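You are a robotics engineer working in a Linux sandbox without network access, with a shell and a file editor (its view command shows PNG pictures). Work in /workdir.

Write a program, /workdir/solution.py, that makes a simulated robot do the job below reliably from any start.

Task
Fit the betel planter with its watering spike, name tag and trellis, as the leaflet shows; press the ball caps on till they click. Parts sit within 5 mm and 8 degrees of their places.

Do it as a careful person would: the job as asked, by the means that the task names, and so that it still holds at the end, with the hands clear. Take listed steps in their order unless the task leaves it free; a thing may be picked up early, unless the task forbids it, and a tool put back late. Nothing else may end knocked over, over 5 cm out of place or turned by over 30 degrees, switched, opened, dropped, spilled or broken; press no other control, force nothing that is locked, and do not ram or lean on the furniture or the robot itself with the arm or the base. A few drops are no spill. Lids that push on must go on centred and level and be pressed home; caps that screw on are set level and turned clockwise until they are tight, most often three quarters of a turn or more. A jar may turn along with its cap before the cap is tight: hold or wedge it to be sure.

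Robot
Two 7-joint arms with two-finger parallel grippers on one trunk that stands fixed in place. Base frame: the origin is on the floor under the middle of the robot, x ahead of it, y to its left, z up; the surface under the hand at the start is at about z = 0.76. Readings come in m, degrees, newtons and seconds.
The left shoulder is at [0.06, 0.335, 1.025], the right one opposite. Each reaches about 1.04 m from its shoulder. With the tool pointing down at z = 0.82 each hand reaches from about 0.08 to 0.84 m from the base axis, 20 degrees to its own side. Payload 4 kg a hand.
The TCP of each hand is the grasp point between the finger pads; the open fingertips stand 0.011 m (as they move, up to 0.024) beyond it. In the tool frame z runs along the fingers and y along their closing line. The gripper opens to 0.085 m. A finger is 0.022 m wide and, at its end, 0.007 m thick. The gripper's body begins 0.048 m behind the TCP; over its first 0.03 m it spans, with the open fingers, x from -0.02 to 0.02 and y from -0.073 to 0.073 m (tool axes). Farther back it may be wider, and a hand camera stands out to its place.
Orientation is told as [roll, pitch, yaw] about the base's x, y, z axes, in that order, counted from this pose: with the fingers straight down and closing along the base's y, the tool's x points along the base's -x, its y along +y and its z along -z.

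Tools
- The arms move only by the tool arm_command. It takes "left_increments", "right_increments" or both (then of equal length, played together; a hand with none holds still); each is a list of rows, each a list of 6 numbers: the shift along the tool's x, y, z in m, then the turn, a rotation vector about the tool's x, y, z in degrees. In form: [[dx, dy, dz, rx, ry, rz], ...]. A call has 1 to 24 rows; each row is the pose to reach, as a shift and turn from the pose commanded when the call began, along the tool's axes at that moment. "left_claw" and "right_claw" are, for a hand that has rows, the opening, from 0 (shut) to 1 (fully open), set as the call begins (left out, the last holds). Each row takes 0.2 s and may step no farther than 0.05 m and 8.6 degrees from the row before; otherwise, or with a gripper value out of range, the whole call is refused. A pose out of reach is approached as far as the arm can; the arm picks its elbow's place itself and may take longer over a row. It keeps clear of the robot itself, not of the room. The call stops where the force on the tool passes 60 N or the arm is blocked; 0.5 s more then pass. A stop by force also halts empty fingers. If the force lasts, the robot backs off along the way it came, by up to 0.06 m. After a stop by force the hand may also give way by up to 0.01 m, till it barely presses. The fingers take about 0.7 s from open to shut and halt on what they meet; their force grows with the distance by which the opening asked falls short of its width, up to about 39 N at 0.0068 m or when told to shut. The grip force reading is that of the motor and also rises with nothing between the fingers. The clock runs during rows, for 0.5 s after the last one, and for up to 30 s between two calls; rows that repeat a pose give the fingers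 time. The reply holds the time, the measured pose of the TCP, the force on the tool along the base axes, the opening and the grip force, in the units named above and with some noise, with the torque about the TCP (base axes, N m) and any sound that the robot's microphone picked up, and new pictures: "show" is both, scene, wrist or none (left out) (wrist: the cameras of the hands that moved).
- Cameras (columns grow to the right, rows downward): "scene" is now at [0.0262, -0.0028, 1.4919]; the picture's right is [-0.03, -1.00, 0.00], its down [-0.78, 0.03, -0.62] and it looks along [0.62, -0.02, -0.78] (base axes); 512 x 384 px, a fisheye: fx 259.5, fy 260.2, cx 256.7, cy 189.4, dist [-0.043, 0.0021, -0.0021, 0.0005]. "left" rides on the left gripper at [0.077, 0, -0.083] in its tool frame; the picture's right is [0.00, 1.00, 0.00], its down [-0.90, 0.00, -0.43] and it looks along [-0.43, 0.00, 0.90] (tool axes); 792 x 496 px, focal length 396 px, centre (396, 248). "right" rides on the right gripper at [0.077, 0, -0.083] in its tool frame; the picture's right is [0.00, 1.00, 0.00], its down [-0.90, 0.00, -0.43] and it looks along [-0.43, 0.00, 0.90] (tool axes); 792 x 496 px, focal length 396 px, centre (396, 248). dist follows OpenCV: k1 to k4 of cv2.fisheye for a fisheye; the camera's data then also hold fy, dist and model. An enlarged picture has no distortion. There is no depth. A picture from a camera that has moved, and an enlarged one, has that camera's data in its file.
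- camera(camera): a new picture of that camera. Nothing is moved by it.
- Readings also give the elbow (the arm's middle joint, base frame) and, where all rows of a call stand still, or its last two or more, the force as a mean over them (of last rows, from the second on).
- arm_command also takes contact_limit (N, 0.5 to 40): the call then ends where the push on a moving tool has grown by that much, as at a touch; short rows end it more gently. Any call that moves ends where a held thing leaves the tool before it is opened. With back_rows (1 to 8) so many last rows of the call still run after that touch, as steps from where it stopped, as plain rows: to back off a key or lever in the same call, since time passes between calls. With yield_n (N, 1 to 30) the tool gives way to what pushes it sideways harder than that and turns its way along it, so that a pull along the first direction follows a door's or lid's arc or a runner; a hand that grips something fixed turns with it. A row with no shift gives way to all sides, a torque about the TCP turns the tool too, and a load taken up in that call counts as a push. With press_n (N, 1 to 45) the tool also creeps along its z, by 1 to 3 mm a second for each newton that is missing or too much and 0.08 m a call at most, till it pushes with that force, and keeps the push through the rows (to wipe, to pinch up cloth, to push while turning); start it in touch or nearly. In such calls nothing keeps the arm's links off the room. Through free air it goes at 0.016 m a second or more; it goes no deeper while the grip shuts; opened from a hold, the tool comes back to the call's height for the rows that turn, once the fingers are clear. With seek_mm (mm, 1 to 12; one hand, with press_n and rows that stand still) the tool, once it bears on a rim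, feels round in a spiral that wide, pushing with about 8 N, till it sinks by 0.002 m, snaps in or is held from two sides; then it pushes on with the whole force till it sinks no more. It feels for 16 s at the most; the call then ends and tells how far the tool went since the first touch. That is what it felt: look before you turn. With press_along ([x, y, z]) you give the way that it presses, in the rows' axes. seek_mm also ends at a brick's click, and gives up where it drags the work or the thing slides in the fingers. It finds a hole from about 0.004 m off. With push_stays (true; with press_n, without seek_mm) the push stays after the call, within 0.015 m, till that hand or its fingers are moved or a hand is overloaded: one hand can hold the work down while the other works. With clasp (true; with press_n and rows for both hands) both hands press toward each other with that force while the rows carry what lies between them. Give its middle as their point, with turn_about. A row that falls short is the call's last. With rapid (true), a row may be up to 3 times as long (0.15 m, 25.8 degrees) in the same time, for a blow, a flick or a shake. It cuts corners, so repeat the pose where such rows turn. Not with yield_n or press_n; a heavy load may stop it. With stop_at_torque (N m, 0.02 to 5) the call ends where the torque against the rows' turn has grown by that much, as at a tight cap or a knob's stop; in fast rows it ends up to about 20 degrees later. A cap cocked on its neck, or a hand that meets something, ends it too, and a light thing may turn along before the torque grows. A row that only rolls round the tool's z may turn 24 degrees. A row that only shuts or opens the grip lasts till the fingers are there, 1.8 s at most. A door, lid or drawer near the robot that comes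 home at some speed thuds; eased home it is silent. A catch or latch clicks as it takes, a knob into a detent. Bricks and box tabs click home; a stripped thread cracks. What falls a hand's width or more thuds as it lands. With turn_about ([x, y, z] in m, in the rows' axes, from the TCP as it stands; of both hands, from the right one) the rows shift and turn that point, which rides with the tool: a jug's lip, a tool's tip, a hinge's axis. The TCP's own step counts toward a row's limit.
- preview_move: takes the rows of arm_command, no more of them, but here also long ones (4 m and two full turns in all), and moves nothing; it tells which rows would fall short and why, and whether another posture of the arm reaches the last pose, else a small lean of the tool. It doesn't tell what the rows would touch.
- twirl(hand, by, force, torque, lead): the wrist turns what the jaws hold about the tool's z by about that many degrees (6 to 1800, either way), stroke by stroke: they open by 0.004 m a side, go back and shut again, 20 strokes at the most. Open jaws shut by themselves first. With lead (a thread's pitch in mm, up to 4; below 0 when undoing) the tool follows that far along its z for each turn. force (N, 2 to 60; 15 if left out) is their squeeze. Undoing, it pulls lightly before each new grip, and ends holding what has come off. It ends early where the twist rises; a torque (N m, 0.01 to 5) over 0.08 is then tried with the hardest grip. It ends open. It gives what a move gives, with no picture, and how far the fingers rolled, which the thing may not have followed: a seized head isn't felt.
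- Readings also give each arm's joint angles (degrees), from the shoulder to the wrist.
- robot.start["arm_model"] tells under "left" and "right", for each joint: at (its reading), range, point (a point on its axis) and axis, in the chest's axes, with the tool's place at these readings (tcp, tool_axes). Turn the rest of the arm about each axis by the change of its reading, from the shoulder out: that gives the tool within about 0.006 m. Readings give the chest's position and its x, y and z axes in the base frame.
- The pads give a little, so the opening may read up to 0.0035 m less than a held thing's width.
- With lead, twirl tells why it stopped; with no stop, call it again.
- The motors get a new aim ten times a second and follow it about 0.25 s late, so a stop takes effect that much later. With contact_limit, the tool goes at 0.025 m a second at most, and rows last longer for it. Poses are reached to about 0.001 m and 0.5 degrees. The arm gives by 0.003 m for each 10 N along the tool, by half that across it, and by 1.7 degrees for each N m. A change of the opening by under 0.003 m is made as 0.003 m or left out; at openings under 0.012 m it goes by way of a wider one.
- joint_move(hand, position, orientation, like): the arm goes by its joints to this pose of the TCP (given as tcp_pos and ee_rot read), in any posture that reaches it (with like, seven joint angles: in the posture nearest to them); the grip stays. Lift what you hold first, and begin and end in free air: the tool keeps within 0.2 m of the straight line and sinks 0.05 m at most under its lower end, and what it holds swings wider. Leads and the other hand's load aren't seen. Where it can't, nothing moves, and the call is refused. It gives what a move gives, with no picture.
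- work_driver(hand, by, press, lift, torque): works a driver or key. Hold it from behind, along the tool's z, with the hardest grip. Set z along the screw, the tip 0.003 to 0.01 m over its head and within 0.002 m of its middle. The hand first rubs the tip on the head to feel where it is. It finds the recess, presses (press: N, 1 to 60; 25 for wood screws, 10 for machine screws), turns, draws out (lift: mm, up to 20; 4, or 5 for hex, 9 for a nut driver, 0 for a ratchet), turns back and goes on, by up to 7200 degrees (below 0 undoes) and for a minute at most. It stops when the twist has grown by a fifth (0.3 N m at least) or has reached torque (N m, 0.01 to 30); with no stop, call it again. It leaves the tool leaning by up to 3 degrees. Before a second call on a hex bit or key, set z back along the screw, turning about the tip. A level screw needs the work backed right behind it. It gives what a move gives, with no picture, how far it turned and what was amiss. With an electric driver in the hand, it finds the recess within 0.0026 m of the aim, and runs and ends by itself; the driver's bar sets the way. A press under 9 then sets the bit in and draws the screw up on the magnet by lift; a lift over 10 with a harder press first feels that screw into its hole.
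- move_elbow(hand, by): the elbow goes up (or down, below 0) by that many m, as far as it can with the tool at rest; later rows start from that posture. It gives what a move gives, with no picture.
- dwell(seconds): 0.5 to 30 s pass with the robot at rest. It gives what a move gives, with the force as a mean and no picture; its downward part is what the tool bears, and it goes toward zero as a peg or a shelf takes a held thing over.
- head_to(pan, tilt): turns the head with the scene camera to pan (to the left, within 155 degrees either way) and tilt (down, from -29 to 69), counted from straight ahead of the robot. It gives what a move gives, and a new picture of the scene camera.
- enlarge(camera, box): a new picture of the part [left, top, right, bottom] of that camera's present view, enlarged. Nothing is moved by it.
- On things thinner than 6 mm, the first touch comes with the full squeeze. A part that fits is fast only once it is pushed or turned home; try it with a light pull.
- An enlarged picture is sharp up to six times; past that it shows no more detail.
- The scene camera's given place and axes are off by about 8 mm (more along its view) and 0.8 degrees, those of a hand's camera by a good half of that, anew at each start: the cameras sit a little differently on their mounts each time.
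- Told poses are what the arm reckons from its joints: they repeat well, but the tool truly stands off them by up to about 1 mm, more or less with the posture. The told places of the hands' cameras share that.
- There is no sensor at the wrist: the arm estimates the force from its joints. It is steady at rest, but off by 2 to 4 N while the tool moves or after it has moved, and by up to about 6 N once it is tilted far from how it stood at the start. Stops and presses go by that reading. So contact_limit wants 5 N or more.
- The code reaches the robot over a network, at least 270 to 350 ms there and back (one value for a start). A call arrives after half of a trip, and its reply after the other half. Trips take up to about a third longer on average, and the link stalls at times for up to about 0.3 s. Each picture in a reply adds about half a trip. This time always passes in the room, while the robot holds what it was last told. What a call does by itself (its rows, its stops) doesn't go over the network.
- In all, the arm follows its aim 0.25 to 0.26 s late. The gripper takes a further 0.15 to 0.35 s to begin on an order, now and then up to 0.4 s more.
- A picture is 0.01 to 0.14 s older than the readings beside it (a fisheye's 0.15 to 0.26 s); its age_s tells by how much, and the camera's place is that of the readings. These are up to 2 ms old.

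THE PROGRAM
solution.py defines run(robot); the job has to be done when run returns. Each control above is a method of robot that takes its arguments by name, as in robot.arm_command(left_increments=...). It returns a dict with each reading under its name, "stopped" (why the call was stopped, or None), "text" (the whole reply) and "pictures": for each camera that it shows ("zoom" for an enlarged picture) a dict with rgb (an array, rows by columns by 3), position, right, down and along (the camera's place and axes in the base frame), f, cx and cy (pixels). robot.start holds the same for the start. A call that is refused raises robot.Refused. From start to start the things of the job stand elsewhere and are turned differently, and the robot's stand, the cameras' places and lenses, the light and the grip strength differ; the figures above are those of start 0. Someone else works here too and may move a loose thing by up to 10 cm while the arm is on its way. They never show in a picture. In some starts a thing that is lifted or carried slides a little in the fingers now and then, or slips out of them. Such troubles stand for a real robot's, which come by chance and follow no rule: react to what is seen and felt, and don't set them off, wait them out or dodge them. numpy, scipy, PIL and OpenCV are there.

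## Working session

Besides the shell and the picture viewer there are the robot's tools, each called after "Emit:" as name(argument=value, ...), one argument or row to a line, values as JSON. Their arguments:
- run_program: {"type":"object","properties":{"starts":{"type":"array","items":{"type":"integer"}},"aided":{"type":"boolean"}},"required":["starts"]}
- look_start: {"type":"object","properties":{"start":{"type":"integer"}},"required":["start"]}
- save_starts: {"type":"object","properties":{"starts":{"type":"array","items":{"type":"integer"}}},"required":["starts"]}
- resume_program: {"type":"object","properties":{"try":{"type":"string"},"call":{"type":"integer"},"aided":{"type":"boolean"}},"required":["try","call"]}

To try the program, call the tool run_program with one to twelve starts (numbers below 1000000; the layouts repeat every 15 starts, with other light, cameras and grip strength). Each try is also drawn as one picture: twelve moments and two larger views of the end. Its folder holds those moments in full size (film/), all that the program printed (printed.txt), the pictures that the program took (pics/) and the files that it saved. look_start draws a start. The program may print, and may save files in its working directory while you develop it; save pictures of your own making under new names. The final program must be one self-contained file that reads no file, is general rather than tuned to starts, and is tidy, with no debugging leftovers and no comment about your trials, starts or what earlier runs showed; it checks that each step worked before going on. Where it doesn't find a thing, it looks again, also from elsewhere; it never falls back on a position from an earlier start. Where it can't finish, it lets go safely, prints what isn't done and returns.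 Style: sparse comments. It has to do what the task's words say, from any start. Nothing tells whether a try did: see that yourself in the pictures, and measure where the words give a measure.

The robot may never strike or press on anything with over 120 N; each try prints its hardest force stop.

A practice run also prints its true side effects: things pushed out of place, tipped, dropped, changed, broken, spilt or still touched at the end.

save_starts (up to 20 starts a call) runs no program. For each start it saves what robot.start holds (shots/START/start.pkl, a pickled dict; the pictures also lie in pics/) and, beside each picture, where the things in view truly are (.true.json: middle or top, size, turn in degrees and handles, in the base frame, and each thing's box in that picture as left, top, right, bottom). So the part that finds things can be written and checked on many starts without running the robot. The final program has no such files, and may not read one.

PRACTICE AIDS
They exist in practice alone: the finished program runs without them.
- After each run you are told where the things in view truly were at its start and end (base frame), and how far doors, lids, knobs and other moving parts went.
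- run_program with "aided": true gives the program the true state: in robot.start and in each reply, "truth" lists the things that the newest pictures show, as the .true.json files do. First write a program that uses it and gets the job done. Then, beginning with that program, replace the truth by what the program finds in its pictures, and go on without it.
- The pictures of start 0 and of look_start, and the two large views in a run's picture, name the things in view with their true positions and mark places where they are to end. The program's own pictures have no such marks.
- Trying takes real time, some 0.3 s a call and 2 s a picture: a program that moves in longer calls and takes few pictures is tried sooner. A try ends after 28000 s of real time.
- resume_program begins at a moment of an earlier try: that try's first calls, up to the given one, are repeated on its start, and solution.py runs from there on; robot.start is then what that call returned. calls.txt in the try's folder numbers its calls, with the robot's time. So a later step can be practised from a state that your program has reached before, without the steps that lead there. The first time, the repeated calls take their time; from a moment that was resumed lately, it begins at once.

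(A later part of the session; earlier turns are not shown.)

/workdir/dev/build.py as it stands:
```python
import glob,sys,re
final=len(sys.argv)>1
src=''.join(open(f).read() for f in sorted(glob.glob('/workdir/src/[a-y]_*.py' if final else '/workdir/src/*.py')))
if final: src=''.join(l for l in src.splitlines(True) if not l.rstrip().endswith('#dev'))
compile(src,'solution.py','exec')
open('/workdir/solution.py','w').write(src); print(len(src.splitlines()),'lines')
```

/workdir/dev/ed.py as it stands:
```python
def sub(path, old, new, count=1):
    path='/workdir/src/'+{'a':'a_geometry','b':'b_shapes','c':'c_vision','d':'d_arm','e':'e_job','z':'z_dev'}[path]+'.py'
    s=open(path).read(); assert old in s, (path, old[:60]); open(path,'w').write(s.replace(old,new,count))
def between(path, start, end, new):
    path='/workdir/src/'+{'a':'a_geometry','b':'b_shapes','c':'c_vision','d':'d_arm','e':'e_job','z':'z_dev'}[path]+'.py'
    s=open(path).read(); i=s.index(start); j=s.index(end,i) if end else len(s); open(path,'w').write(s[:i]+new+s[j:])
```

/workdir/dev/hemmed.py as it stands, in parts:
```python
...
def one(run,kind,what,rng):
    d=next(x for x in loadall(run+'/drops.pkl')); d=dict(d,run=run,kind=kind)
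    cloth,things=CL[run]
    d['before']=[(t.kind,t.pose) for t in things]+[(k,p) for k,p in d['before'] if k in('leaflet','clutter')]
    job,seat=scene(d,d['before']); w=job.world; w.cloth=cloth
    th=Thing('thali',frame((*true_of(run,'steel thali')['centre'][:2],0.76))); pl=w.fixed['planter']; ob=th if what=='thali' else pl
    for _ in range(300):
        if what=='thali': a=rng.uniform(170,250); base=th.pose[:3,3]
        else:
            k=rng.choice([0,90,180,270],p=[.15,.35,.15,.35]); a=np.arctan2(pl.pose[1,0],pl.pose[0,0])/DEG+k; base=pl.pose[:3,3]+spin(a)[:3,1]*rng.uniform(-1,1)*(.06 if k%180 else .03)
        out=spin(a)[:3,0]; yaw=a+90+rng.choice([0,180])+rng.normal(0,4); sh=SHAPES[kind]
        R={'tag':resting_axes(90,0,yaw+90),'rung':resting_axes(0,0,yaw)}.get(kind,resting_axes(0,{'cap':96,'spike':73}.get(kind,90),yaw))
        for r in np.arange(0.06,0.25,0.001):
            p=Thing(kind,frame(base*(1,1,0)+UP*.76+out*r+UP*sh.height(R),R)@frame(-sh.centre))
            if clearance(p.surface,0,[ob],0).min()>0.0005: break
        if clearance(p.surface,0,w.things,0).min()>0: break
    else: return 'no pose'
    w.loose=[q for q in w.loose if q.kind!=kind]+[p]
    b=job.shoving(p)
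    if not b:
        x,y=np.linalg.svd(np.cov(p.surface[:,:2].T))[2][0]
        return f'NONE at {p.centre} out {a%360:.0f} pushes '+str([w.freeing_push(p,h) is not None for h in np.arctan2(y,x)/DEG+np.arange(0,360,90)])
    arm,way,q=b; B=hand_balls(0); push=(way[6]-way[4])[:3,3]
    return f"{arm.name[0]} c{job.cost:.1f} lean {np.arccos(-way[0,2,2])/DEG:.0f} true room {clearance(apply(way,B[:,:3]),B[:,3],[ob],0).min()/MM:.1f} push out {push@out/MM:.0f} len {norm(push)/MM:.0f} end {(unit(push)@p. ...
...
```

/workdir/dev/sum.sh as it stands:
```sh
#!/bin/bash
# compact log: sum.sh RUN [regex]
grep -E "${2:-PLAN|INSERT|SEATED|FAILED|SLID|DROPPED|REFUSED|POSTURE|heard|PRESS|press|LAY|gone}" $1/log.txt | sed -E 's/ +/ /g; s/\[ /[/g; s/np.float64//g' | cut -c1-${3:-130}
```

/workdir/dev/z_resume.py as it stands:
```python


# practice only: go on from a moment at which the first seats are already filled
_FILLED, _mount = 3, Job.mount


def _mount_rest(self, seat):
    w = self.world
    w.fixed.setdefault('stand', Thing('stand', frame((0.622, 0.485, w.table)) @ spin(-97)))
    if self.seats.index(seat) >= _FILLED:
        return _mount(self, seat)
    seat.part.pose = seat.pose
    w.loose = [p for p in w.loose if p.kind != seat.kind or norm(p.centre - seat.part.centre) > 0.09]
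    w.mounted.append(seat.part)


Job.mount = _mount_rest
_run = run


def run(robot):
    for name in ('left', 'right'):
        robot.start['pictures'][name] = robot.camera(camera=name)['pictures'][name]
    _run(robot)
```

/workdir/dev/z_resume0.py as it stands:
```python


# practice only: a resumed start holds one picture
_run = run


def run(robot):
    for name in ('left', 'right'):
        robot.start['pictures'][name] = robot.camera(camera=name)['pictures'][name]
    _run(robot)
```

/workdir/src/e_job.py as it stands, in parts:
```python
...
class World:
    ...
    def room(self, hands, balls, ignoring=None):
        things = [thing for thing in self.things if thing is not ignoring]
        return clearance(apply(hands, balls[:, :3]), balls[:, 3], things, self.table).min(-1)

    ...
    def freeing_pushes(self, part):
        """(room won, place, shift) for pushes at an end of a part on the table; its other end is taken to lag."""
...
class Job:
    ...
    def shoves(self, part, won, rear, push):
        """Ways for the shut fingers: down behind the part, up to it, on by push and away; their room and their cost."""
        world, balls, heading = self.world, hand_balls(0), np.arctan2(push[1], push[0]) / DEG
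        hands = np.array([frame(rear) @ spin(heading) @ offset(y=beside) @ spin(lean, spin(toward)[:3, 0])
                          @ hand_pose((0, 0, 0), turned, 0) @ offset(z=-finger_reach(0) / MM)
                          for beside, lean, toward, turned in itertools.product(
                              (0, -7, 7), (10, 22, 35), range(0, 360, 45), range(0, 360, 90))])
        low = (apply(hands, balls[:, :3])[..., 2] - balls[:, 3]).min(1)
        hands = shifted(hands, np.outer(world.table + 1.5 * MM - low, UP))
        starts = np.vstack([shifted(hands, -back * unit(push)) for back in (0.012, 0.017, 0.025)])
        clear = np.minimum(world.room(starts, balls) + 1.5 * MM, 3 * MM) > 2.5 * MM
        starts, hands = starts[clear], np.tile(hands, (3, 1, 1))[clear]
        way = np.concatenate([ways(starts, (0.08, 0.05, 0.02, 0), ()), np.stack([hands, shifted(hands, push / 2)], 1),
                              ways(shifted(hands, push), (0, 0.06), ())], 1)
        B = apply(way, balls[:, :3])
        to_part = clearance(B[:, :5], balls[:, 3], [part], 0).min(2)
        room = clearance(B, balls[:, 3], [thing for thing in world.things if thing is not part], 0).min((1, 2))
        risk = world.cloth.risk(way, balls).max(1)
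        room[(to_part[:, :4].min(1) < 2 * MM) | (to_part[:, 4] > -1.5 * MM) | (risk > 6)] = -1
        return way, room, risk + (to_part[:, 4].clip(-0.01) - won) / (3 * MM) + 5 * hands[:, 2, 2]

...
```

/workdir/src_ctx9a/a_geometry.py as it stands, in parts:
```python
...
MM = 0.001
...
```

```bash
cd /workdir && python - <<'E'
exec(open('dev/ed.py').read())
sub('e',"np.minimum(world.room(starts, balls) + 1.5 * MM, 3 * MM) > 2.5 * MM","world.room(starts, balls) > MM")
s=open('dev/hemmed.py').read()
i=s.index("        x,y=np.linalg"); j=s.index("    arm,way,q=b")
s=s[:i]+"        return f'NONE at {p.centre} out {a%360:.0f} pushes {len(list(w.freeing_pushes(p)))}'\n"+s[j:]
open('dev/hemmed.py','w').write(s)
E
ls -d runs/026_start6*; (timeout 560 python dev/hemmed.py $(ls -d runs/026_start6* | head -3) > /tmp/h1.txt 2>&1 & timeout 560 python dev/hemmed.py $(ls -d runs/026_start6* | sed -n 4,6p) > /tmp/h2.txt 2>&1; wait); cat /tmp/h1.txt /tmp/h2.txt
```

```text
runs/026_start60
runs/026_start61
runs/026_start62
runs/026_start63
runs/026_start64
runs/026_start65
runs/026_start66
runs/026_start67
runs/026_start68
60 rung       pl r c-7.3 lean 10 true room 7.1 push out 34 len 40 end 0.0 6s
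60 long cane  pl r c-8.5 lean 22 true room 4.5 push out 23 len 70 end 0.9 7s
60 short cane pl r c-8.9 lean 35 true room 6.3 push out 1 len 70 end 1.0 9s
60 tag        pl NONE at [ 0.68 -0.16  0.76] out 299 pushes 5 4s
60 spike      pl r c-9.2 lean 22 true room 9.6 push out 11 len 70 end 0.9 10s
60 cap        pl NONE at [ 0.69 -0.06  0.77] out 29 pushes 17 8s
60 short cane th l c-10.3 lean 10 true room 4.9 push out 24 len 70 end -0.9 22s
60 long cane  th l c-8.4 lean 22 true room -5.6 push out 35 len 40 end 0.5 5s
61 rung       pl r c-8.0 lean 10 true room 11.4 push out 50 len 70 end 0.0 7s
61 long cane  pl r c-8.2 lean 22 true room 5.3 push out 50 len 70 end 0.6 5s
61 short cane pl l c-6.2 lean 35 true room 7.3 push out 7 len 70 end -1.0 9s
61 tag        pl NONE at [ 0.74 -0.04  0.76] out 314 pushes 12 5s
61 spike      pl r c-7.4 lean 35 true room 5.6 push out 57 len 70 end 0.5 6s
61 cap        pl l c-8.9 lean 22 true room 2.7 push out 28 len 70 end 0.9 8s
61 short cane th l c-5.1 lean 35 true room -5.8 push out 27 len 70 end -0.9 6s
61 long cane  th l c-12.9 lean 10 true room 5.5 push out 32 len 70 end 0.9 19s
62 rung       pl r c-7.9 lean 22 true room 17.5 push out 39 len 40 end 0.0 4s
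62 long cane  pl r c-9.9 lean 10 true room 12.3 push out 65 len 70 end 0.4 8s
62 short cane pl r c-8.5 lean 22 true room 3.4 push out 32 len 70 end -0.8 11s
62 tag        pl r c-4.8 lean 35 true room 4.8 push out 15 len 40 end 0.9 4s
62 spike      pl r c-7.7 lean 22 true room 9.9 push out 27 len 70 end 0.9 6s
62 cap        pl r c-8.1 lean 22 true room 6.1 push out 9 len 70 end 1.0 10s
62 short cane th NONE at [0.84 0.52 0.77] out 196 pushes 16 17s
62 long cane  th l c-7.1 lean 35 true room 12.2 push out 30 len 40 end -0.6 9s
63 rung       pl r c-9.4 lean 22 true room 25.1 push out 51 len 70 end 0.0 20s
63 long cane  pl NONE at [0.82 0.08 0.77] out 73 pushes 10 4s
63 short cane pl NONE at [0.79 0.09 0.77] out 73 pushes 15 7s
63 tag        pl l c-2.3 lean 35 true room 1.6 push out 68 len 70 end 0.1 5s
63 spike      pl NONE at [0.78 0.1  0.77] out 73 pushes 16 7s
63 cap        pl NONE at [0.8  0.09 0.77] out 73 pushes 18 9s
63 short cane th l c-8.4 lean 22 true room -5.1 push out -10 len 70 end 1.0 20s
63 long cane  th l c-11.1 lean 22 true room 17.9 push out 26 len 70 end -0.9 19s
64 rung       pl l c-5.8 lean 35 true room 3.1 push out 20 len 40 end 0.0 4s
64 long cane  pl l c-7.0 lean 35 true room 2.6 push out 35 len 70 end 0.9 7s
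64 short cane pl NONE at [0.74 0.09 0.77] out 30 pushes 18 11s
64 tag        pl NONE at [0.73 0.13 0.76] out 30 pushes 10 6s
64 spike      pl l c-5.5 lean 35 true room 6.2 push out 20 len 40 end 0.9 5s
64 cap        pl l c-7.1 lean 35 true room 6.7 push out 12 len 70 end -1.0 8s
64 short cane th l c-7.3 lean 35 true room -0.4 push out 24 len 40 end -0.8 10s
64 long cane  th l c-8.1 lean 22 true room 0.8 push out 55 len 70 end -0.6 8s
65 rung       pl NONE at [0.76 0.06 0.76] out 304 pushes 12 6s
65 long cane  pl NONE at [0.81 0.15 0.77] out 34 pushes 5 3s
65 short cane pl l c-9.5 lean 22 true room 7.1 push out 68 len 70 end -0.4 11s
65 tag        pl l c-4.8 lean 35 true room 7.1 push out 7 len 70 end 1.0 6s
65 spike      pl r c-5.8 lean 35 true room 2.1 push out 17 len 70 end -0.9 6s
65 cap        pl NONE at [0.71 0.03 0.77] out 304 pushes 15 8s
65 short cane th l c-11.3 lean 10 true room 3.5 push out 18 len 70 end -1.0 19s
65 long cane  th l c-11.9 lean 22 true room 18.1 push out 27 len 70 end 0.9 7s
```

```bash
cd /workdir && cp dev/z_resume0.py src/zz_resume.py && python dev/build.py && rm src/zz_resume.py
```

```text
1836 lines
```

Emit:
resume_program(
  try="037_start1016",
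  call=76,
)

```text
start 1016: the program ran to its end; ended at 991 s after 406 calls; force stops 0; side effects: none; picture: runs/039_start1016/film.png
truly, at the start (base frame, m): betel planter middle [0.672, 0.143, 0.854], turned 127.0 degrees; long cane middle [0.631, 0.533, 0.839], turned -90.0 degrees; rung middle [0.516, -0.147, 0.782], turned -89.0 degrees; short cane middle [0.541, 0.532, 0.812], turned -90.0 degrees; long cane middle [0.632, 0.448, 0.839], turned -90.0 degrees; rung middle [0.576, -0.146, 0.782], turned -89.0 degrees; short cane middle [0.542, 0.447, 0.812], turned -90.0 degrees; watering spike middle [0.682, -0.031, 0.802], turned 58.0 degrees; name tag middle [0.652, -0.205, 0.807], turned -89.0 degrees; ball cap middle [0.491, 0.379, 0.78], turned 168.0 degrees; ball cap middle [0.6, 0.392, 0.78], turned -103.0 degrees; cane board middle [0.572, 0.447, 0.775], turned -90.0 degrees; rung board middle [0.586, -0.146, 0.782], turned -89.0 degrees; fresh betel leaf middle [0.821, 0.554, 0.765], its own corners [[0.797, 0.498, 0.764], [0.855, 0.504, 0.765], [0.825, 0.62, 0.764], [0.821, 0.619, 0.764]], 100% lying open
truly, at the end (base frame, m): betel planter middle [0.672, 0.143, 0.854], turned 127.0 degrees; long cane middle [0.627, 0.202, 0.921], turned -121.0 degrees; rung middle [0.673, 0.143, 1.042], turned -53.0 degrees; short cane middle [0.627, 0.202, 1.013], turned -130.0 degrees; long cane middle [0.718, 0.083, 0.921], turned -112.0 degrees; rung middle [0.672, 0.143, 0.964], turned -53.0 degrees; short cane middle [0.718, 0.083, 1.013], turned -82.0 degrees; watering spike middle [0.718, 0.132, 0.839], turned 59.0 degrees; name tag middle [0.678, 0.19, 0.839], turned -52.0 degrees; ball cap middle [0.627, 0.202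, 1.062], turned -131.0 degrees; ball cap middle [0.718, 0.083, 1.062], turned 92.0 degrees
DONE 981.4
```

```bash
cd /workdir && grep -v "travel\|sights" runs/039_start1016/log.txt | cut -c1-170 | sed -n 10,42p; grep "BEST\|heard" runs/039_start1016/log.txt | cut -c1-100
```

```text
[ 34   266s] leaflet [0.85 0.18 0.76] [ 0.87 -0.03 -0.5 ]
[ 34   266s] BEST right -7.99 [ 0.    0.37 -0.93]
[ 34   266s] SHOVE spike [0.65 0.04 0.77] [0.68 0.01 0.79] [0.6  0.01 0.79] [ 0.    0.37 -0.93]
[ 52   345s] SEATED spike 0.14 4.5 0.99
[ 60   365s] find spike 0.77 [619.4  55.9 775. ] t73
[ 60   365s] PLAN spike 5.26 left tilt -80.0 at [18. -0. 54.] tool [ 0.25 -0.05 -0.97]
[ 71   405s] before taking 0.84 [-0.36 -0.06 -1.13] 73.0
[ 73   407s] before taking 0.84 [-0.38 -0.14 -1.15] 73.0
[ 75   413s] gap 35.9 36.0
[ 76   415s] stopped stopped in row 5 (left hand): the held thing left the tool;  [-0.02 -0.15 -2.39] [-0.5, 0.7, -1.8]
[ 76   415s] FAILED the left arm was stopped: stopped in row 5 (left hand): the held thing left the tool; the commanded pose is now the measured one
[ 76   415s] DROPPED 20.8
[ 89   442s] SEATED spike 0.15 4.6 3.54
[ 99   468s] find spike 0.78 [529.1  27.7 775.7] t73
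[ 99   468s] PLAN spike 3.95 left tilt 30.0 at [-13.   0.  68.] tool [ 0.68  0.02 -0.73]
[105   490s] before taking 0.91 [-1.03  0.23 -1.23] 73.0
[107   492s] before taking 0.89 [-0.87  0.24 -1.37] 73.0
[109   498s] gap 35.6 36.0
[110   500s] place [-0.06 -0.5  -0.87] shy -1.0
[116   513s] measure planter 0.89 [-0.49  0.02  0.62] [-0.09 -0.01 -0.03]
[118   515s] in hand 0.68 [-0.36  0.23 -0.03] [-0.01 -0.06  0.02]
[118   515s] in hand 0.69 [ 0.57  0.28 -0.37] [ 0.02 -0.91  0.  ]
[118   515s] in hand 0.69 [ 2.78  0.29 -0.45] [ 0.02 -2.84 -0.  ]
[118   515s] in hand 0.69 [-1.43  0.29 -0.27] [0.02 0.85 0.01]
[120   520s] INSERT spike [0 0] high 0.3 [-0.02 -0.49] [0.0, -0.4, 1.4]
[123   523s] SEATED spike 0.93 0.78 0.6
[123   523s] PLAN tag 3.29 left tilt 40.0 at [-8.  0. 77.] tool [ 0.01 -0.64 -0.77]
[130   535s] before taking 0.78 [-0.28 -0.12 -0.25] 0.0
[132   538s] before taking 0.85 [-0.36 -0.08 -0.34] 0.0
[134   543s] gap 4.1 4.0
[135   546s] place [ 0.39 -0.51 -0.77] shy -1.0
[141   554s] measure planter 0.8 [ 0.46 -0.3  -0.48] [-0.05  0.02 -0.  ]
[145   566s] INSERT tag [0 0] high -0.2 [ 0.17 -0.24] [0.1, 0.5, 0.6]
[ 34   266s] BEST right -7.99 [ 0.    0.37 -0.93]
[333   861s] BEST left 2.37 [ 0.38 -0.32 -0.87]
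[345   882s]    heard: snap
[373   928s] BEST left 1.38 [ 0.26 -0.   -0.97]
[384   949s]    heard: snap
```

```bash
cd /workdir && cp -r src src_ctx9b && cp dev/z_resume.py src/zz_resume.py && python dev/build.py && rm src/zz_resume.py
```

```text
1850 lines
```

Emit:
resume_program(
  try="032_start1004",
  call=152,
)

```text
start 1004: the program ran to its end; ended at 1074 s after 348 calls; force stops 0; side effects: none; picture: runs/040_start1004/film.png
truly, at the start (base frame, m): betel planter middle [0.657, 0.154, 0.854], turned -93.0 degrees; long cane middle [0.693, 0.562, 0.839], turned -97.0 degrees; rung middle [0.577, -0.156, 0.782], turned -97.0 degrees; short cane middle [0.603, 0.573, 0.812], turned -97.0 degrees; long cane middle [0.682, 0.477, 0.839], turned -97.0 degrees; rung middle [0.636, -0.164, 0.782], turned -97.0 degrees; short cane middle [0.592, 0.489, 0.812], turned -97.0 degrees; watering spike middle [0.737, -0.265, 0.802], turned 156.0 degrees; name tag middle [0.703, -0.232, 0.807], turned -97.0 degrees; ball cap middle [0.734, 0.319, 0.771], turned 40.0 degrees; ball cap middle [0.602, 0.407, 0.78], turned -147.0 degrees; cane board middle [0.622, 0.485, 0.775], turned -97.0 degrees
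truly, at the end (base frame, m): betel planter middle [0.657, 0.154, 0.854], turned -93.0 degrees; long cane middle [0.653, 0.079, 0.921], turned -38.0 degrees; rung middle [0.657, 0.153, 1.042], turned -93.0 degrees; short cane middle [0.653, 0.078, 1.012], turned 176.0 degrees; long cane middle [0.661, 0.228, 0.921], turned -131.0 degrees; rung middle [0.657, 0.154, 0.964], turned -93.0 degrees; short cane middle [0.661, 0.228, 1.012], turned -145.0 degrees; watering spike middle [0.628, 0.192, 0.839], turned -162.0 degrees; name tag middle [0.621, 0.121, 0.839], turned -93.0 degrees; ball cap middle [0.661, 0.228, 1.062], turned -101.0 degrees; ball cap middle [0.653, 0.078, 1.062], turned -148.0 degrees
DONE 1063.1
```

```bash
cd /workdir && ls src && dev/sum.sh runs/040_start1004 "PLAN|FAILED|SHOVE|BEST|LAY|DROPPED|gap|heard|find" | head -50
```

```text
a_geometry.py
b_shapes.py
c_vision.py
d_arm.py
e_job.py
z_dev.py
[34 402s] find planter 0.53 [656. 153.4 817.8] t0
[34 402s] find rack 0.71 [644.9 -165.6 782.5] t0
[34 402s] find rung 0.88 [635.1 -164.3 781.9] t180 0.86 [575.5 -156.8 782.1] t0
[34 402s] find long cane 0.86 [809.5 437.1 768.3] t90 0.88 [660. 228.3 921.5] t0
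[34 402s] find short cane 0.86 [591.5 488.9 812.6] t0 0.85 [602.8 572.8 813.6] t0
[34 402s] find tag 0.78 [619.3 121. 839.9] t0
[34 402s] find spike
[34 402s] find cap 0.83 [600. 407.7 780.2] t96 0.78 [733.4 318.9 771.5] t96
[34 402s] BEST left inf [0.16 0.34 -0.93]
[34 402s] PLAN long cane 19.0 left tilt 90.0 at [-19. 0. 60.] tool [0.25 0.08 -0.97]
[47 460s] gap 31.3 17.0
[49 463s] FAILED the long cane was not caught
[57 478s] find long cane 0.83 [809.2 436.7 767.7] t90
[57 478s] BEST left inf [0.16 0.34 -0.93]
[57 478s] PLAN long cane 4.62 left tilt 130.0 at [-21. 0. 50.] tool [0.38 -0.55 -0.74]
[68 531s] gap 16.9 17.0
[69 533s] LAY DOWN [0.59 -0.38 0.79] [0.87 -0.5 0. ]
[86 567s] find long cane 0.89 [605.4 -396.8 769.1] t90
[86 567s] PLAN long cane 4.98 right tilt 80.0 at [-19. 0. 97.] tool [-0.15 0.09 -0.98]
[99 595s] gap 31.3 17.0
[101 598s] FAILED the long cane was not caught
[110 617s] find long cane 0.87 [690.9 -419.9 768.4] t90
[110 617s] PLAN long cane 5.7 right tilt 90.0 at [-18. 0. 94.] tool [-0. -0. -1.]
[120 636s] gap 16.9 17.0
[132 658s] PLAN rung 2.78 right tilt 40.0 at [-8. 0. 21.] tool [0.08 0.64 -0.77]
[142 675s] gap 22.0 22.0
[160 705s] PLAN short cane 0.65 left tilt 10.0 at [-2. 0. 72.] tool [0.12 0.12 -0.98]
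[174 731s] gap 16.9 17.0
[187 750s] PLAN short cane 0.87 left tilt 10.0 at [-2. 0. 72.] tool [0.09 0.15 -0.98]
[198 768s] gap 16.9 17.0
[212 790s] PLAN rung 2.97 right tilt 50.0 at [-11. 0. 20.] tool [0.1 0.76 -0.64]
[227 822s] gap 22.0 22.0
[245 849s] PLAN cap 6.13 left tilt 80.0 at [-19. 0. 19.] tool [0.06 -0.29 -0.96]
[260 880s] gap 22.7 22.6
[275 905s] BEST left 1.5 [0.24 0.09 -0.97]
[287 929s] heard: snap
[289 933s] PLAN cap 15.03 left tilt -90.0 at [19. -0. 21.] tool [0.09 0.05 -0.99]
[300 982s] gap 22.7 22.6
[315 1007s] BEST left 1.97 [0.24 -0.09 -0.97]
[326 1029s] heard: snap
```

```bash
cd /workdir && awk -F'[][]' '{n=$2+0; if ((n>=38 && n<=50) || (n>=68 && n<=112)) print}' runs/040_start1004/log.txt | grep -v travel | cut -c1-200; python dev/shots.py runs/040_start1004 90 112 take 0.12
```

```text
[ 38   442s] sights [32. 10.  9.] [-32. -10.  -9.]
[ 44   453s] before taking 0.82 [-0.8  -0.54  0.88] 90.0
[ 46   456s] before taking 0.84 [-0.85 -0.53  0.82] 90.0
[ 47   460s] gap 31.3 17.0
[ 49   463s] FAILED the long cane was not caught
[ 68   531s] gap 16.9 17.0
[ 69   533s] LAY DOWN [ 0.59 -0.38  0.79] [ 0.87 -0.5   0.  ]
[ 86   567s] find long cane 0.89 [ 605.4 -396.8  769.1] t90
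[ 86   567s] PLAN long cane 4.98 right tilt 80.0 at [-19.   0.  97.] tool [-0.15  0.09 -0.98]
[ 91   582s] sights [18. 30.  0.] [-18. -30.  -0.]
[ 96   589s] before taking 0.85 [ 0.27 -0.47  0.27] 90.0
[ 98   591s] before taking 0.88 [ 0.26 -0.34  0.05] 90.0
[ 99   595s] stopped stopped in row 12 (right hand): the force on the tool change [ 2.38 -0.92 14.13] [-2.5, -1.3, 3.5]
[ 99   595s] gap 31.3 17.0
[101   598s] FAILED the long cane was not caught
[110   617s] find long cane 0.87 [ 690.9 -419.9  768.4] t90
[110   617s] PLAN long cane 5.7 right tilt 90.0 at [-18.   0.  94.] tool [-0. -0. -1.]
[111   620s] sights [17. 31. -0.] [-17. -31.   0.]
```

View /tmp/s.png

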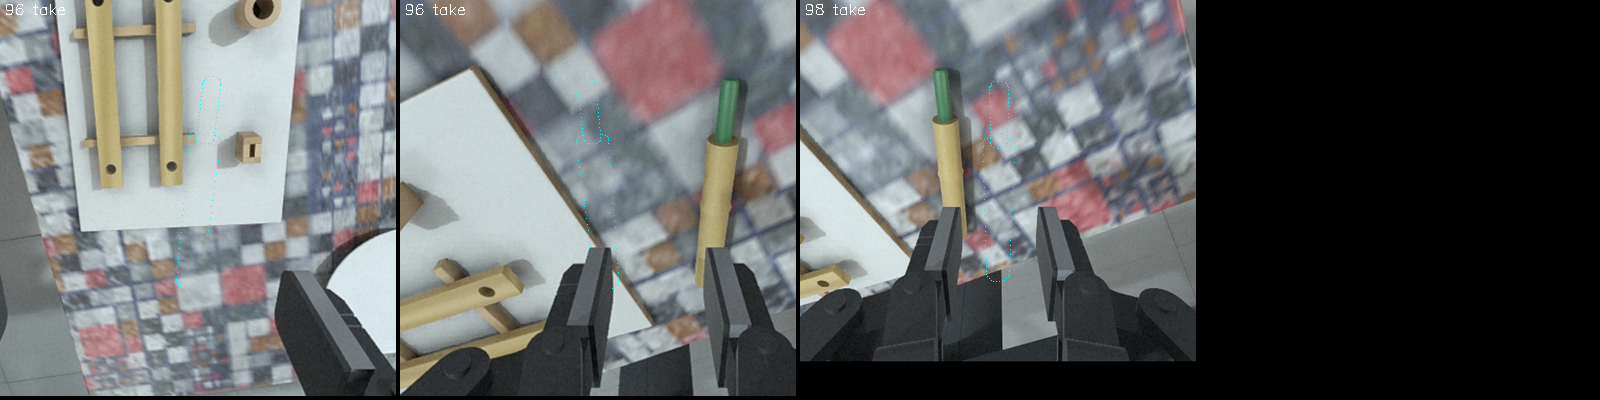

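```bash
cd /workdir && python dev/build.py final && grep -n "log(\|shot(\|self.cost\|#dev\|open(" solution.py; awk 'length>125{print FILENAME": "FNR": "length}' solution.py; python -m pyflakes solution.py 2>&1 | head; grep -c "#" solution.py; python - <<'E'
import re,ast
s=open('/workdir/solution.py').read()
t=ast.parse(s)
names=[n.name for n in ast.walk(t) if isinstance(n,(ast.FunctionDef,ast.ClassDef))]
for n in set(names):
    if len(re.findall(r'\b'+n+r'\b',s))<2: print('unused',n)
for n in re.findall(r'^([A-Z_, ]+) =',s,re.M):
    for m in n.split(', '):
        if len(re.findall(r'\b'+m+r'\b',s))<2: print('unused',m)
E
```

```text
1731 lines
441:        darker = np.log((hsv[:, :-8, 2] + 3) / (hsv[:, 8:, 2] + 3)) * into_hole
623:            top = np.log(cv2.remap(view.image, pixels, None, cv2.INTER_LINEAR).sum(2) + 30)
python3.13: No module named pyflakes
27
unused run
unused     R
unused     T
unused     T
unused             R
unused         P
unused     CELL
unused         P
unused         P
unused     P
unused         R
unused     P
unused     SEEDS
unused             R
unused         T
unused             T
unused             J
unused         R
unused         P
unused             T
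unused         P
unused             Q
unused                 P
unused         B
```

```bash
cd /workdir && sed -n 1,280p src/c_vision.py
```

```text
# ---------------------------------------------------------------- vision

# Per colour: hue, its tolerance, and the saturations between which it becomes certain.
COLOURS = np.array([(133, 24, 0.15, 0.3), (39.5, 5.5, 0.18, 0.33), (47.5, 5.5, 0.2, 0.35),
                    (14, 6, 0.22, 0.42), (31, 5, 0.18, 0.33)], 'f4')


def likeness(hsv, colour):
    hue, width, pale, sure = np.moveaxis(COLOURS[colour], -1, 0)
    off = np.square((hsv[..., 0] - hue) / width)
    return ((hsv[..., 1] - pale) / (sure - pale)).clip(0, 1) * (hsv[..., 2] / 12 - 1).clip(0, 1) / (1 + off * off * off)


def told_pose(picture):
    axes = np.stack([picture['right'], picture['down'], picture['along']], 1)
    return frame(picture['position'], Rotation.from_matrix(axes).as_matrix())


class Camera:
    """A hand camera: its told place on the hand, its error on the mount and its colour cast."""

    def __init__(self, picture, hand):
        self.on_hand, self.mount, self.white = inv(hand) @ told_pose(picture), np.eye(4), np.ones(3, 'f4')
        self.lens = {key: picture[key] for key in ('rgb', 'f', 'cx', 'cy')}


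class View:
    """A hand camera's picture, or without one, what it would see from that pose of the hand."""

    def __init__(self, camera, hand, gap, picture=None):
        lens = picture or camera.lens
        self.camera, self.hand, self.rgb, self.f = camera, hand, np.asarray(lens['rgb']), lens['f']
        self.middle, self.size = np.array([lens['cx'], lens['cy']]) - 0.5, np.array(self.rgb.shape[1::-1])
        balls = finger_balls(gap)
        self.fingers, self.held = np.c_[apply(hand, balls[:, :3]), balls[:, 3]], []

    @property
    def pose(self):
        return self.hand @ self.camera.on_hand @ self.camera.mount

    @property
    def eye(self):
        return self.pose[:3, 3]

    def image(self):
        image = self.rgb.astype('f4') / self.camera.white
        # In bright light the warm colours lose their red first.
        burnt = (self.rgb[..., 0] > 249) & (image[..., 2] < 0.75 * image[..., 1])
        image[..., 0] = np.maximum(image[..., 0], 1.15 * image[..., 1] * burnt)
        return cv2.GaussianBlur(image, (0, 0), 0.7)

    def project(self, P):
        pose = self.pose
        c = (P - pose[:3, 3]) @ pose[:3, :3]
        return self.middle + self.f * c[..., :2] / np.maximum(c[..., 2:], MM)

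    def rays(self, pixels):
        pose = self.pose
        return (pixels - self.middle) / self.f @ pose[:3, :2].T + pose[:3, 2]

    def hit(self, pixels, z):
        """Where the pixels' rays meet the level z."""
        rays, eye = self.rays(pixels), self.eye
        return eye + rays * ((z - eye[2]) / np.minimum(rays[..., 2], -1e-3))[..., None]

    def shows(self, P):
        eye, pixels = self.eye, self.project(P)
        to = self.fingers[:, :3] - eye
        along = unit(P - eye) @ to.T
        hidden = (along ** 2 > norm(to) ** 2 - self.fingers[:, 3] ** 2) & (along < norm(P - eye)[:, None])
        return ((pixels > 3) & (pixels < self.size - 4)).all(1) & ~hidden.any(1)

    def paint(self, thing, scale):
        """The thing's pieces as (colour, polygon), farthest first."""
        shape = thing.shape
        order = np.argsort(-np.abs(shape.z.mean(1) - apply(inv(thing.pose), self.eye)[2]))
        corners = (self.project(apply(thing.pose, shape.corners)).clip(-2000, 3000) + 0.5) * scale - 0.5
        return [(int(shape.colour[i]), cv2.convexHull(corners[i].round().astype('i4'))[:, 0])
                for i in order if shape.colour[i] != HOLE]

    def outline(self, thing, others, only=None):
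        """The thing's visible edges: points, directions across them, and the colours behind and ahead."""
        eye = self.eye
        pixel = norm(thing.centre - eye) / self.f
        P, tangent = thing.shape.edges(apply(inv(thing.pose), eye), round(3 * pixel / MM + 0.5) * MM)
        P = apply(thing.pose, P)
        across = cross(tangent @ thing.pose[:3, :3].T, unit(P - eye))
        keep = self.shows(P) & (norm(across) > 0.15)
        P, across = P[keep], unit(across[keep])
        beside = across * max(1.2 * pixel, 0.5 * MM)
        world = [thing] + [other for other in others + self.held if other is not thing]
        depth, colours = cast(world, eye, unit(np.vstack([P, P - beside, P + beside]) - eye),
                              np.repeat([0.2 * MM, 0, 0], len(P)))
        colours = colours.reshape(3, -1)[1:].T
        own = np.isin(colours, only or thing.shape.colour) & (colours < HOLE)
        keep = (depth[:len(P)] > norm(P - eye) - 0.5 * MM) & (colours[:, 0] != colours[:, 1]) & own.any(1)
        return P[keep], across[keep], colours[keep]

    def edge_evidence(self, P, across, colours, reach):
        """Offsets across each edge, and at each of them its sharpness and the expected change of colour."""
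        pixels = self.project(P)
        step = (self.project(P + across * MM) - pixels) / MM
        offsets = np.maximum(0.5 / norm(step), reach / 20)[:, None] * np.arange(-24, 25)
        at = (pixels[:, None] + offsets[..., None] * step[:, None]).astype('f4')
        strip = cv2.remap(self.image, at, None, cv2.INTER_LINEAR, borderMode=cv2.BORDER_REPLICATE)
        hsv, colours = cv2.cvtColor(strip, cv2.COLOR_RGB2HSV), colours.T[..., None]
        behind, ahead = likeness(hsv, np.minimum(colours, WOOD)) * (colours < HOLE)
        into_hole = (colours[1] == HOLE) * 1.5 - (colours[0] == HOLE) * 1.5
        darker = np.log((hsv[:, :-8, 2] + 3) / (hsv[:, 8:, 2] + 3)) * into_hole
        own = np.maximum(behind[:, :-8], ahead[:, 8:])
        change = np.max([behind[:, :-8] - behind[:, 8:], ahead[:, 8:] - ahead[:, :-8], own * darker], 0).clip(0, 1)
        slope = norm(strip[:, 5:-3] - strip[:, 3:-5]) * own * (0.15 + change)
        return offsets[:, 4:-4], slope / (slope.max(1, keepdims=True) + 6), change


def fit(thing, views, others, slack, reach=5 * MM, only=None, pivot=None):
    """Moves the thing onto its edges in the views; slack is its freedom in mm and degrees, in the frame pivot if given.

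    Returns the share of its outline that the pictures bear out.
    """
    slack, moved = np.repeat([MM, DEG], 3) * slack, np.zeros(6)
    for span in (reach, reach * 0.5, reach * 0.25):
        about = frame(thing.centre) if pivot is None else pivot
        axes, centre, rows, seeing = about[:3, :3], about[:3, 3], [], []
        for view in views:
            P, across, colours = view.outline(thing, others, only)
            if len(P):
                seeing.append(view)
                rows.append((np.c_[across @ axes, cross(P - centre, across) @ axes], norm(P - view.eye) / view.f,
                             *view.edge_evidence(P, across, colours, span)))
        if sum(len(r[0]) for r in rows) < 10:
            return 0.0
        J, pixel, offsets, evidence, change = (np.concatenate(a) for a in zip(*rows))
        views, step, each, noise = seeing, np.zeros(6), np.arange(len(J)), 0.6 * pixel + 0.3 * MM
        for width in span * np.array([1, 0.7, 0.5, 0.35, 0.25]):
            width = np.maximum(width, noise)
            off = (offsets - (J @ step)[:, None]) / width[:, None]
            best = (evidence * np.exp(-off ** 2 / 2)).argmax(1).clip(1, offsets.shape[1] - 2)
            a, b, c = (evidence[each, best + k] for k in (-1, 0, 1))
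            peak = ((a - c) / np.minimum(2 * (a - 2 * b + c), -1e-6)).clip(-1, 1)
            found = offsets[each, best] + peak * (offsets[:, 1] - offsets[:, 0])
            weight = b / (1 + ((found - J @ step) / width) ** 2) ** 2 / noise ** 2
            step = np.linalg.solve(J.T * weight @ J + np.diag(slack ** -2), J.T * weight @ found - moved / slack ** 2)
        moved += step
        thing.turn_by(axes @ step[3:], centre)
        thing.pose = shifted(thing.pose, axes @ step[:3])
    borne_out = np.minimum(2 * change[each, best], 1) * np.exp(-((found - J @ step) / noise) ** 2 / 2)
    return borne_out.sum() / (len(J) + 10)


def refine(thing, views, others):
    """Fits a loose thing, at rest if that suits the views as well as leaning does; returns the support."""
    lean = 0.1 if thing.kind in ('planter', 'rack') else 8
    for reach in (5 * MM, 3 * MM):
        support = fit(thing, views, others, (3, 3, 2, lean, lean, 5), reach)
    options = [(fit(copy, views, others, (3, 3, 2, 0.02, 0.02, 5), 3 * MM), copy.pose) for copy in thing.settled()]
    support, thing.pose = max([*options, (support - 0.05, thing.pose)], key=lambda option: option[0])
    return support


def guesses(kind, view, others, levels, within):
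    """Scored resting poses that match the colours which the other things leave unexplained."""
    shape, (main, rests) = SHAPES[kind], LOOKS[kind]
    scale = min(1.0, max(view.eye[2] - levels[0], 0.05) / view.f / (0.8 * MM + shape.radius / 45))
    hsv = cv2.cvtColor(cv2.resize(view.image, None, fx=scale, fy=scale, interpolation=cv2.INTER_AREA), cv2.COLOR_RGB2HSV)
    like = {colour: likeness(hsv, colour) for colour in set(shape.colour) - {HOLE, OTHER}}
    explained = np.zeros(hsv.shape[:2], 'u1')
    for other in others:
        if main in other.shape.colour:
            for colour, polygon in view.paint(other, scale):
                if colour == main:
                    cv2.fillConvexPoly(explained, polygon, 1)
    like[main][cv2.dilate(explained, np.ones((3, 3))) > 0] *= 0.4
    _, _, stats, middles = cv2.connectedComponentsWithStats((like[main] > 0.55).astype('u1'))
    pixels, found = (middles + 0.5) / scale - 0.5, []
    least = 300 if kind == 'planter' else 15
    blobs = [b for b in 1 + np.argsort(-stats[1:, 4]) if stats[b, 4] > least and within(view.hit(pixels[b], levels[0]))]
    for blob, level, (roll, tilt, yaws) in itertools.product(blobs[:6], levels, rests):
        z = level + shape.height(resting_axes(roll, tilt, 0))
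        spot, scored = view.hit(pixels[blob], z), []
        for R in (resting_axes(roll, tilt, yaw) for yaw in yaws):
            score, shift = match(view.paint(Thing(kind, frame(spot - R @ shape.centre, R)), scale), like, stats[blob])
            scored.append((score, frame(view.hit(pixels[blob] + shift / scale, z) - R @ shape.centre, R)))
        found += [s for i, s in enumerate(scored) if s[0] >= max(0.15, scored[i - 1][0], scored[(i + 1) % len(scored)][0])]
    return found


def match(polygons, like, blob):
    """Slides painted polygons over a blob; returns the best score and its shift."""
    points = np.vstack([p for _, p in polygons])
    corner, size = points.min(0) - 3, np.ptp(points, axis=0) + 7
    if size.max() > 400:
        return 0.0, np.zeros(2)
    stencil = np.full(size[::-1], OTHER, 'u1')
    for colour, polygon in polygons:
        cv2.fillConvexPoly(stencil, polygon - corner, colour)
    play = np.minimum(np.abs(blob[2:4] - size) // 2 + size // 6 + 2, 60)
    window, score = tuple(int(n) for n in size + 2 * play), 0
    for colour, seen in like.items():
        inside = (stencil == colour).astype('f4')
        seen = cv2.warpAffine(seen, np.c_[np.eye(2), play - corner], window, flags=cv2.INTER_NEAREST)
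        score = score + cv2.matchTemplate(seen, 2 * inside - 0.7 * cv2.dilate(inside, np.ones((7, 7))), cv2.TM_CCORR)
    _, best, _, at = cv2.minMaxLoc(score)
    return best / 1.3 / max((stencil != OTHER).sum(), 1), at - play


def can_lie(thing, others, table):
    """False for a thing that floats, or is sunk in the table or in a part."""
    P, parts = thing.surface, [other for other in others if other.kind in PARTS and thing.kind in PARTS]
    return (P[:, 2].min() > table - 8 * MM and clearance(P, 0, others, table).min() < 13 * MM
            and clearance(P, 0, parts, 0).min() > -3 * MM and clearance(thing.centre[None], 0, parts, 0)[0] > 0)


def find(kind, views, others, table, levels, count, within):
    """Up to count things of this kind that the views show besides the others, the surest first."""
    downward = [view for view in views if view.pose[2, 2] < -0.87] or views
    poses = sorted((g for view in downward for g in guesses(kind, view, others, levels, within)), key=lambda g: -g[0])
    lean, tried, fitted = 0.1 if kind in ('planter', 'rack') else 8, [], []
    for _, pose in poses:
        thing = Thing(kind, pose)
        if len(tried) >= 6 + 6 * count or any(
                norm(thing.centre - t.centre) < 8 * MM and angle(pose, t.pose) < 25 for t in tried):
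            continue
        tried.append(Thing(kind, pose))
        support = fit(thing, views, others, (10, 10, 6, lean, lean, 10), reach=9 * MM)
        if support > 0.25:
            support = refine(thing, views, others)
        if support > 0.4 and can_lie(thing, others, table):
            fitted.append((support, thing))
    things = []
    for support, thing in sorted(fitted, key=lambda f: -f[0]):
        if len(things) < count and clearance(thing.centre[None], 0, things, 0)[0] > 4 * MM:
            things.append(thing)
            thing.sure = support > 0.6
            thing.support = support  #dev
    find.debug = fitted  #dev
    return things


def white_balance(views):
    pixels = np.vstack([view.rgb[::4, ::4].reshape(-1, 3) for view in views]).astype('f4')
    pixels = pixels[(pixels.max(1) < 245) & (pixels.min(1) > 50)]
    return np.median(pixels / pixels[:, 1:2], 0)


def common_marks(views):
    """For each two views, the pixels at which they show the same spots."""
    sift, found, pairs = cv2.SIFT_create(1500, contrastThreshold=0.02), [], []
    for view in views:
        keys, marks = sift.detectAndCompute(cv2.cvtColor(view.rgb, cv2.COLOR_RGB2GRAY), None)
        if len(keys) > 20:
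            found.append((view, np.array([k.pt for k in keys]) - 0.25, marks))
    for (a, pixels_a, marks_a), (b, pixels_b, marks_b) in itertools.combinations(found, 2):
        matches = np.array([(m.queryIdx, m.trainIdx) for m, n in cv2.BFMatcher().knnMatch(marks_a, marks_b, k=2)
                            if m.distance < 0.8 * n.distance], int).reshape(-1, 2)
        pairs.append((a, pixels_a[matches[:, 0]], b, pixels_b[matches[:, 1]]))
    return pairs


def calibrate(cameras, pairs, table):
    """Fits the cameras' mounts and the table's height so that the cloth's pattern agrees in all views."""
    flat = []
    for a, u, b, v in pairs:
        close = np.flatnonzero(norm(a.hit(u, table) - b.hit(v, table)) < 0.03)
        if len(close) >= 15:
            close = close[::1 + len(close) // 80]
            flat.append((a, u[close], b, v[close]))

    def misfit(x):
        for camera, error in zip(cameras, x[1:].reshape(-1, 6)):
            camera.mount = frame(error[:3] * MM, turn(error[3:] * 0.1 * DEG))
        z = table + x[0] * MM
        return np.concatenate([(a.hit(u, z) - b.hit(v, z))[:, :2].ravel() / MM for a, u, b, v in flat] + [x / 20])

    x = np.zeros(1 + 6 * len(cameras))
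    for scale in (4, 1, 0.5):
        x = least_squares(misfit, x, loss='cauchy', f_scale=scale, max_nfev=15).x
    log('calibration', x, np.median(np.abs(misfit(x))), len(flat))  #dev
    if np.median(np.abs(misfit(x))) > 2 or len(flat) < 6:
```

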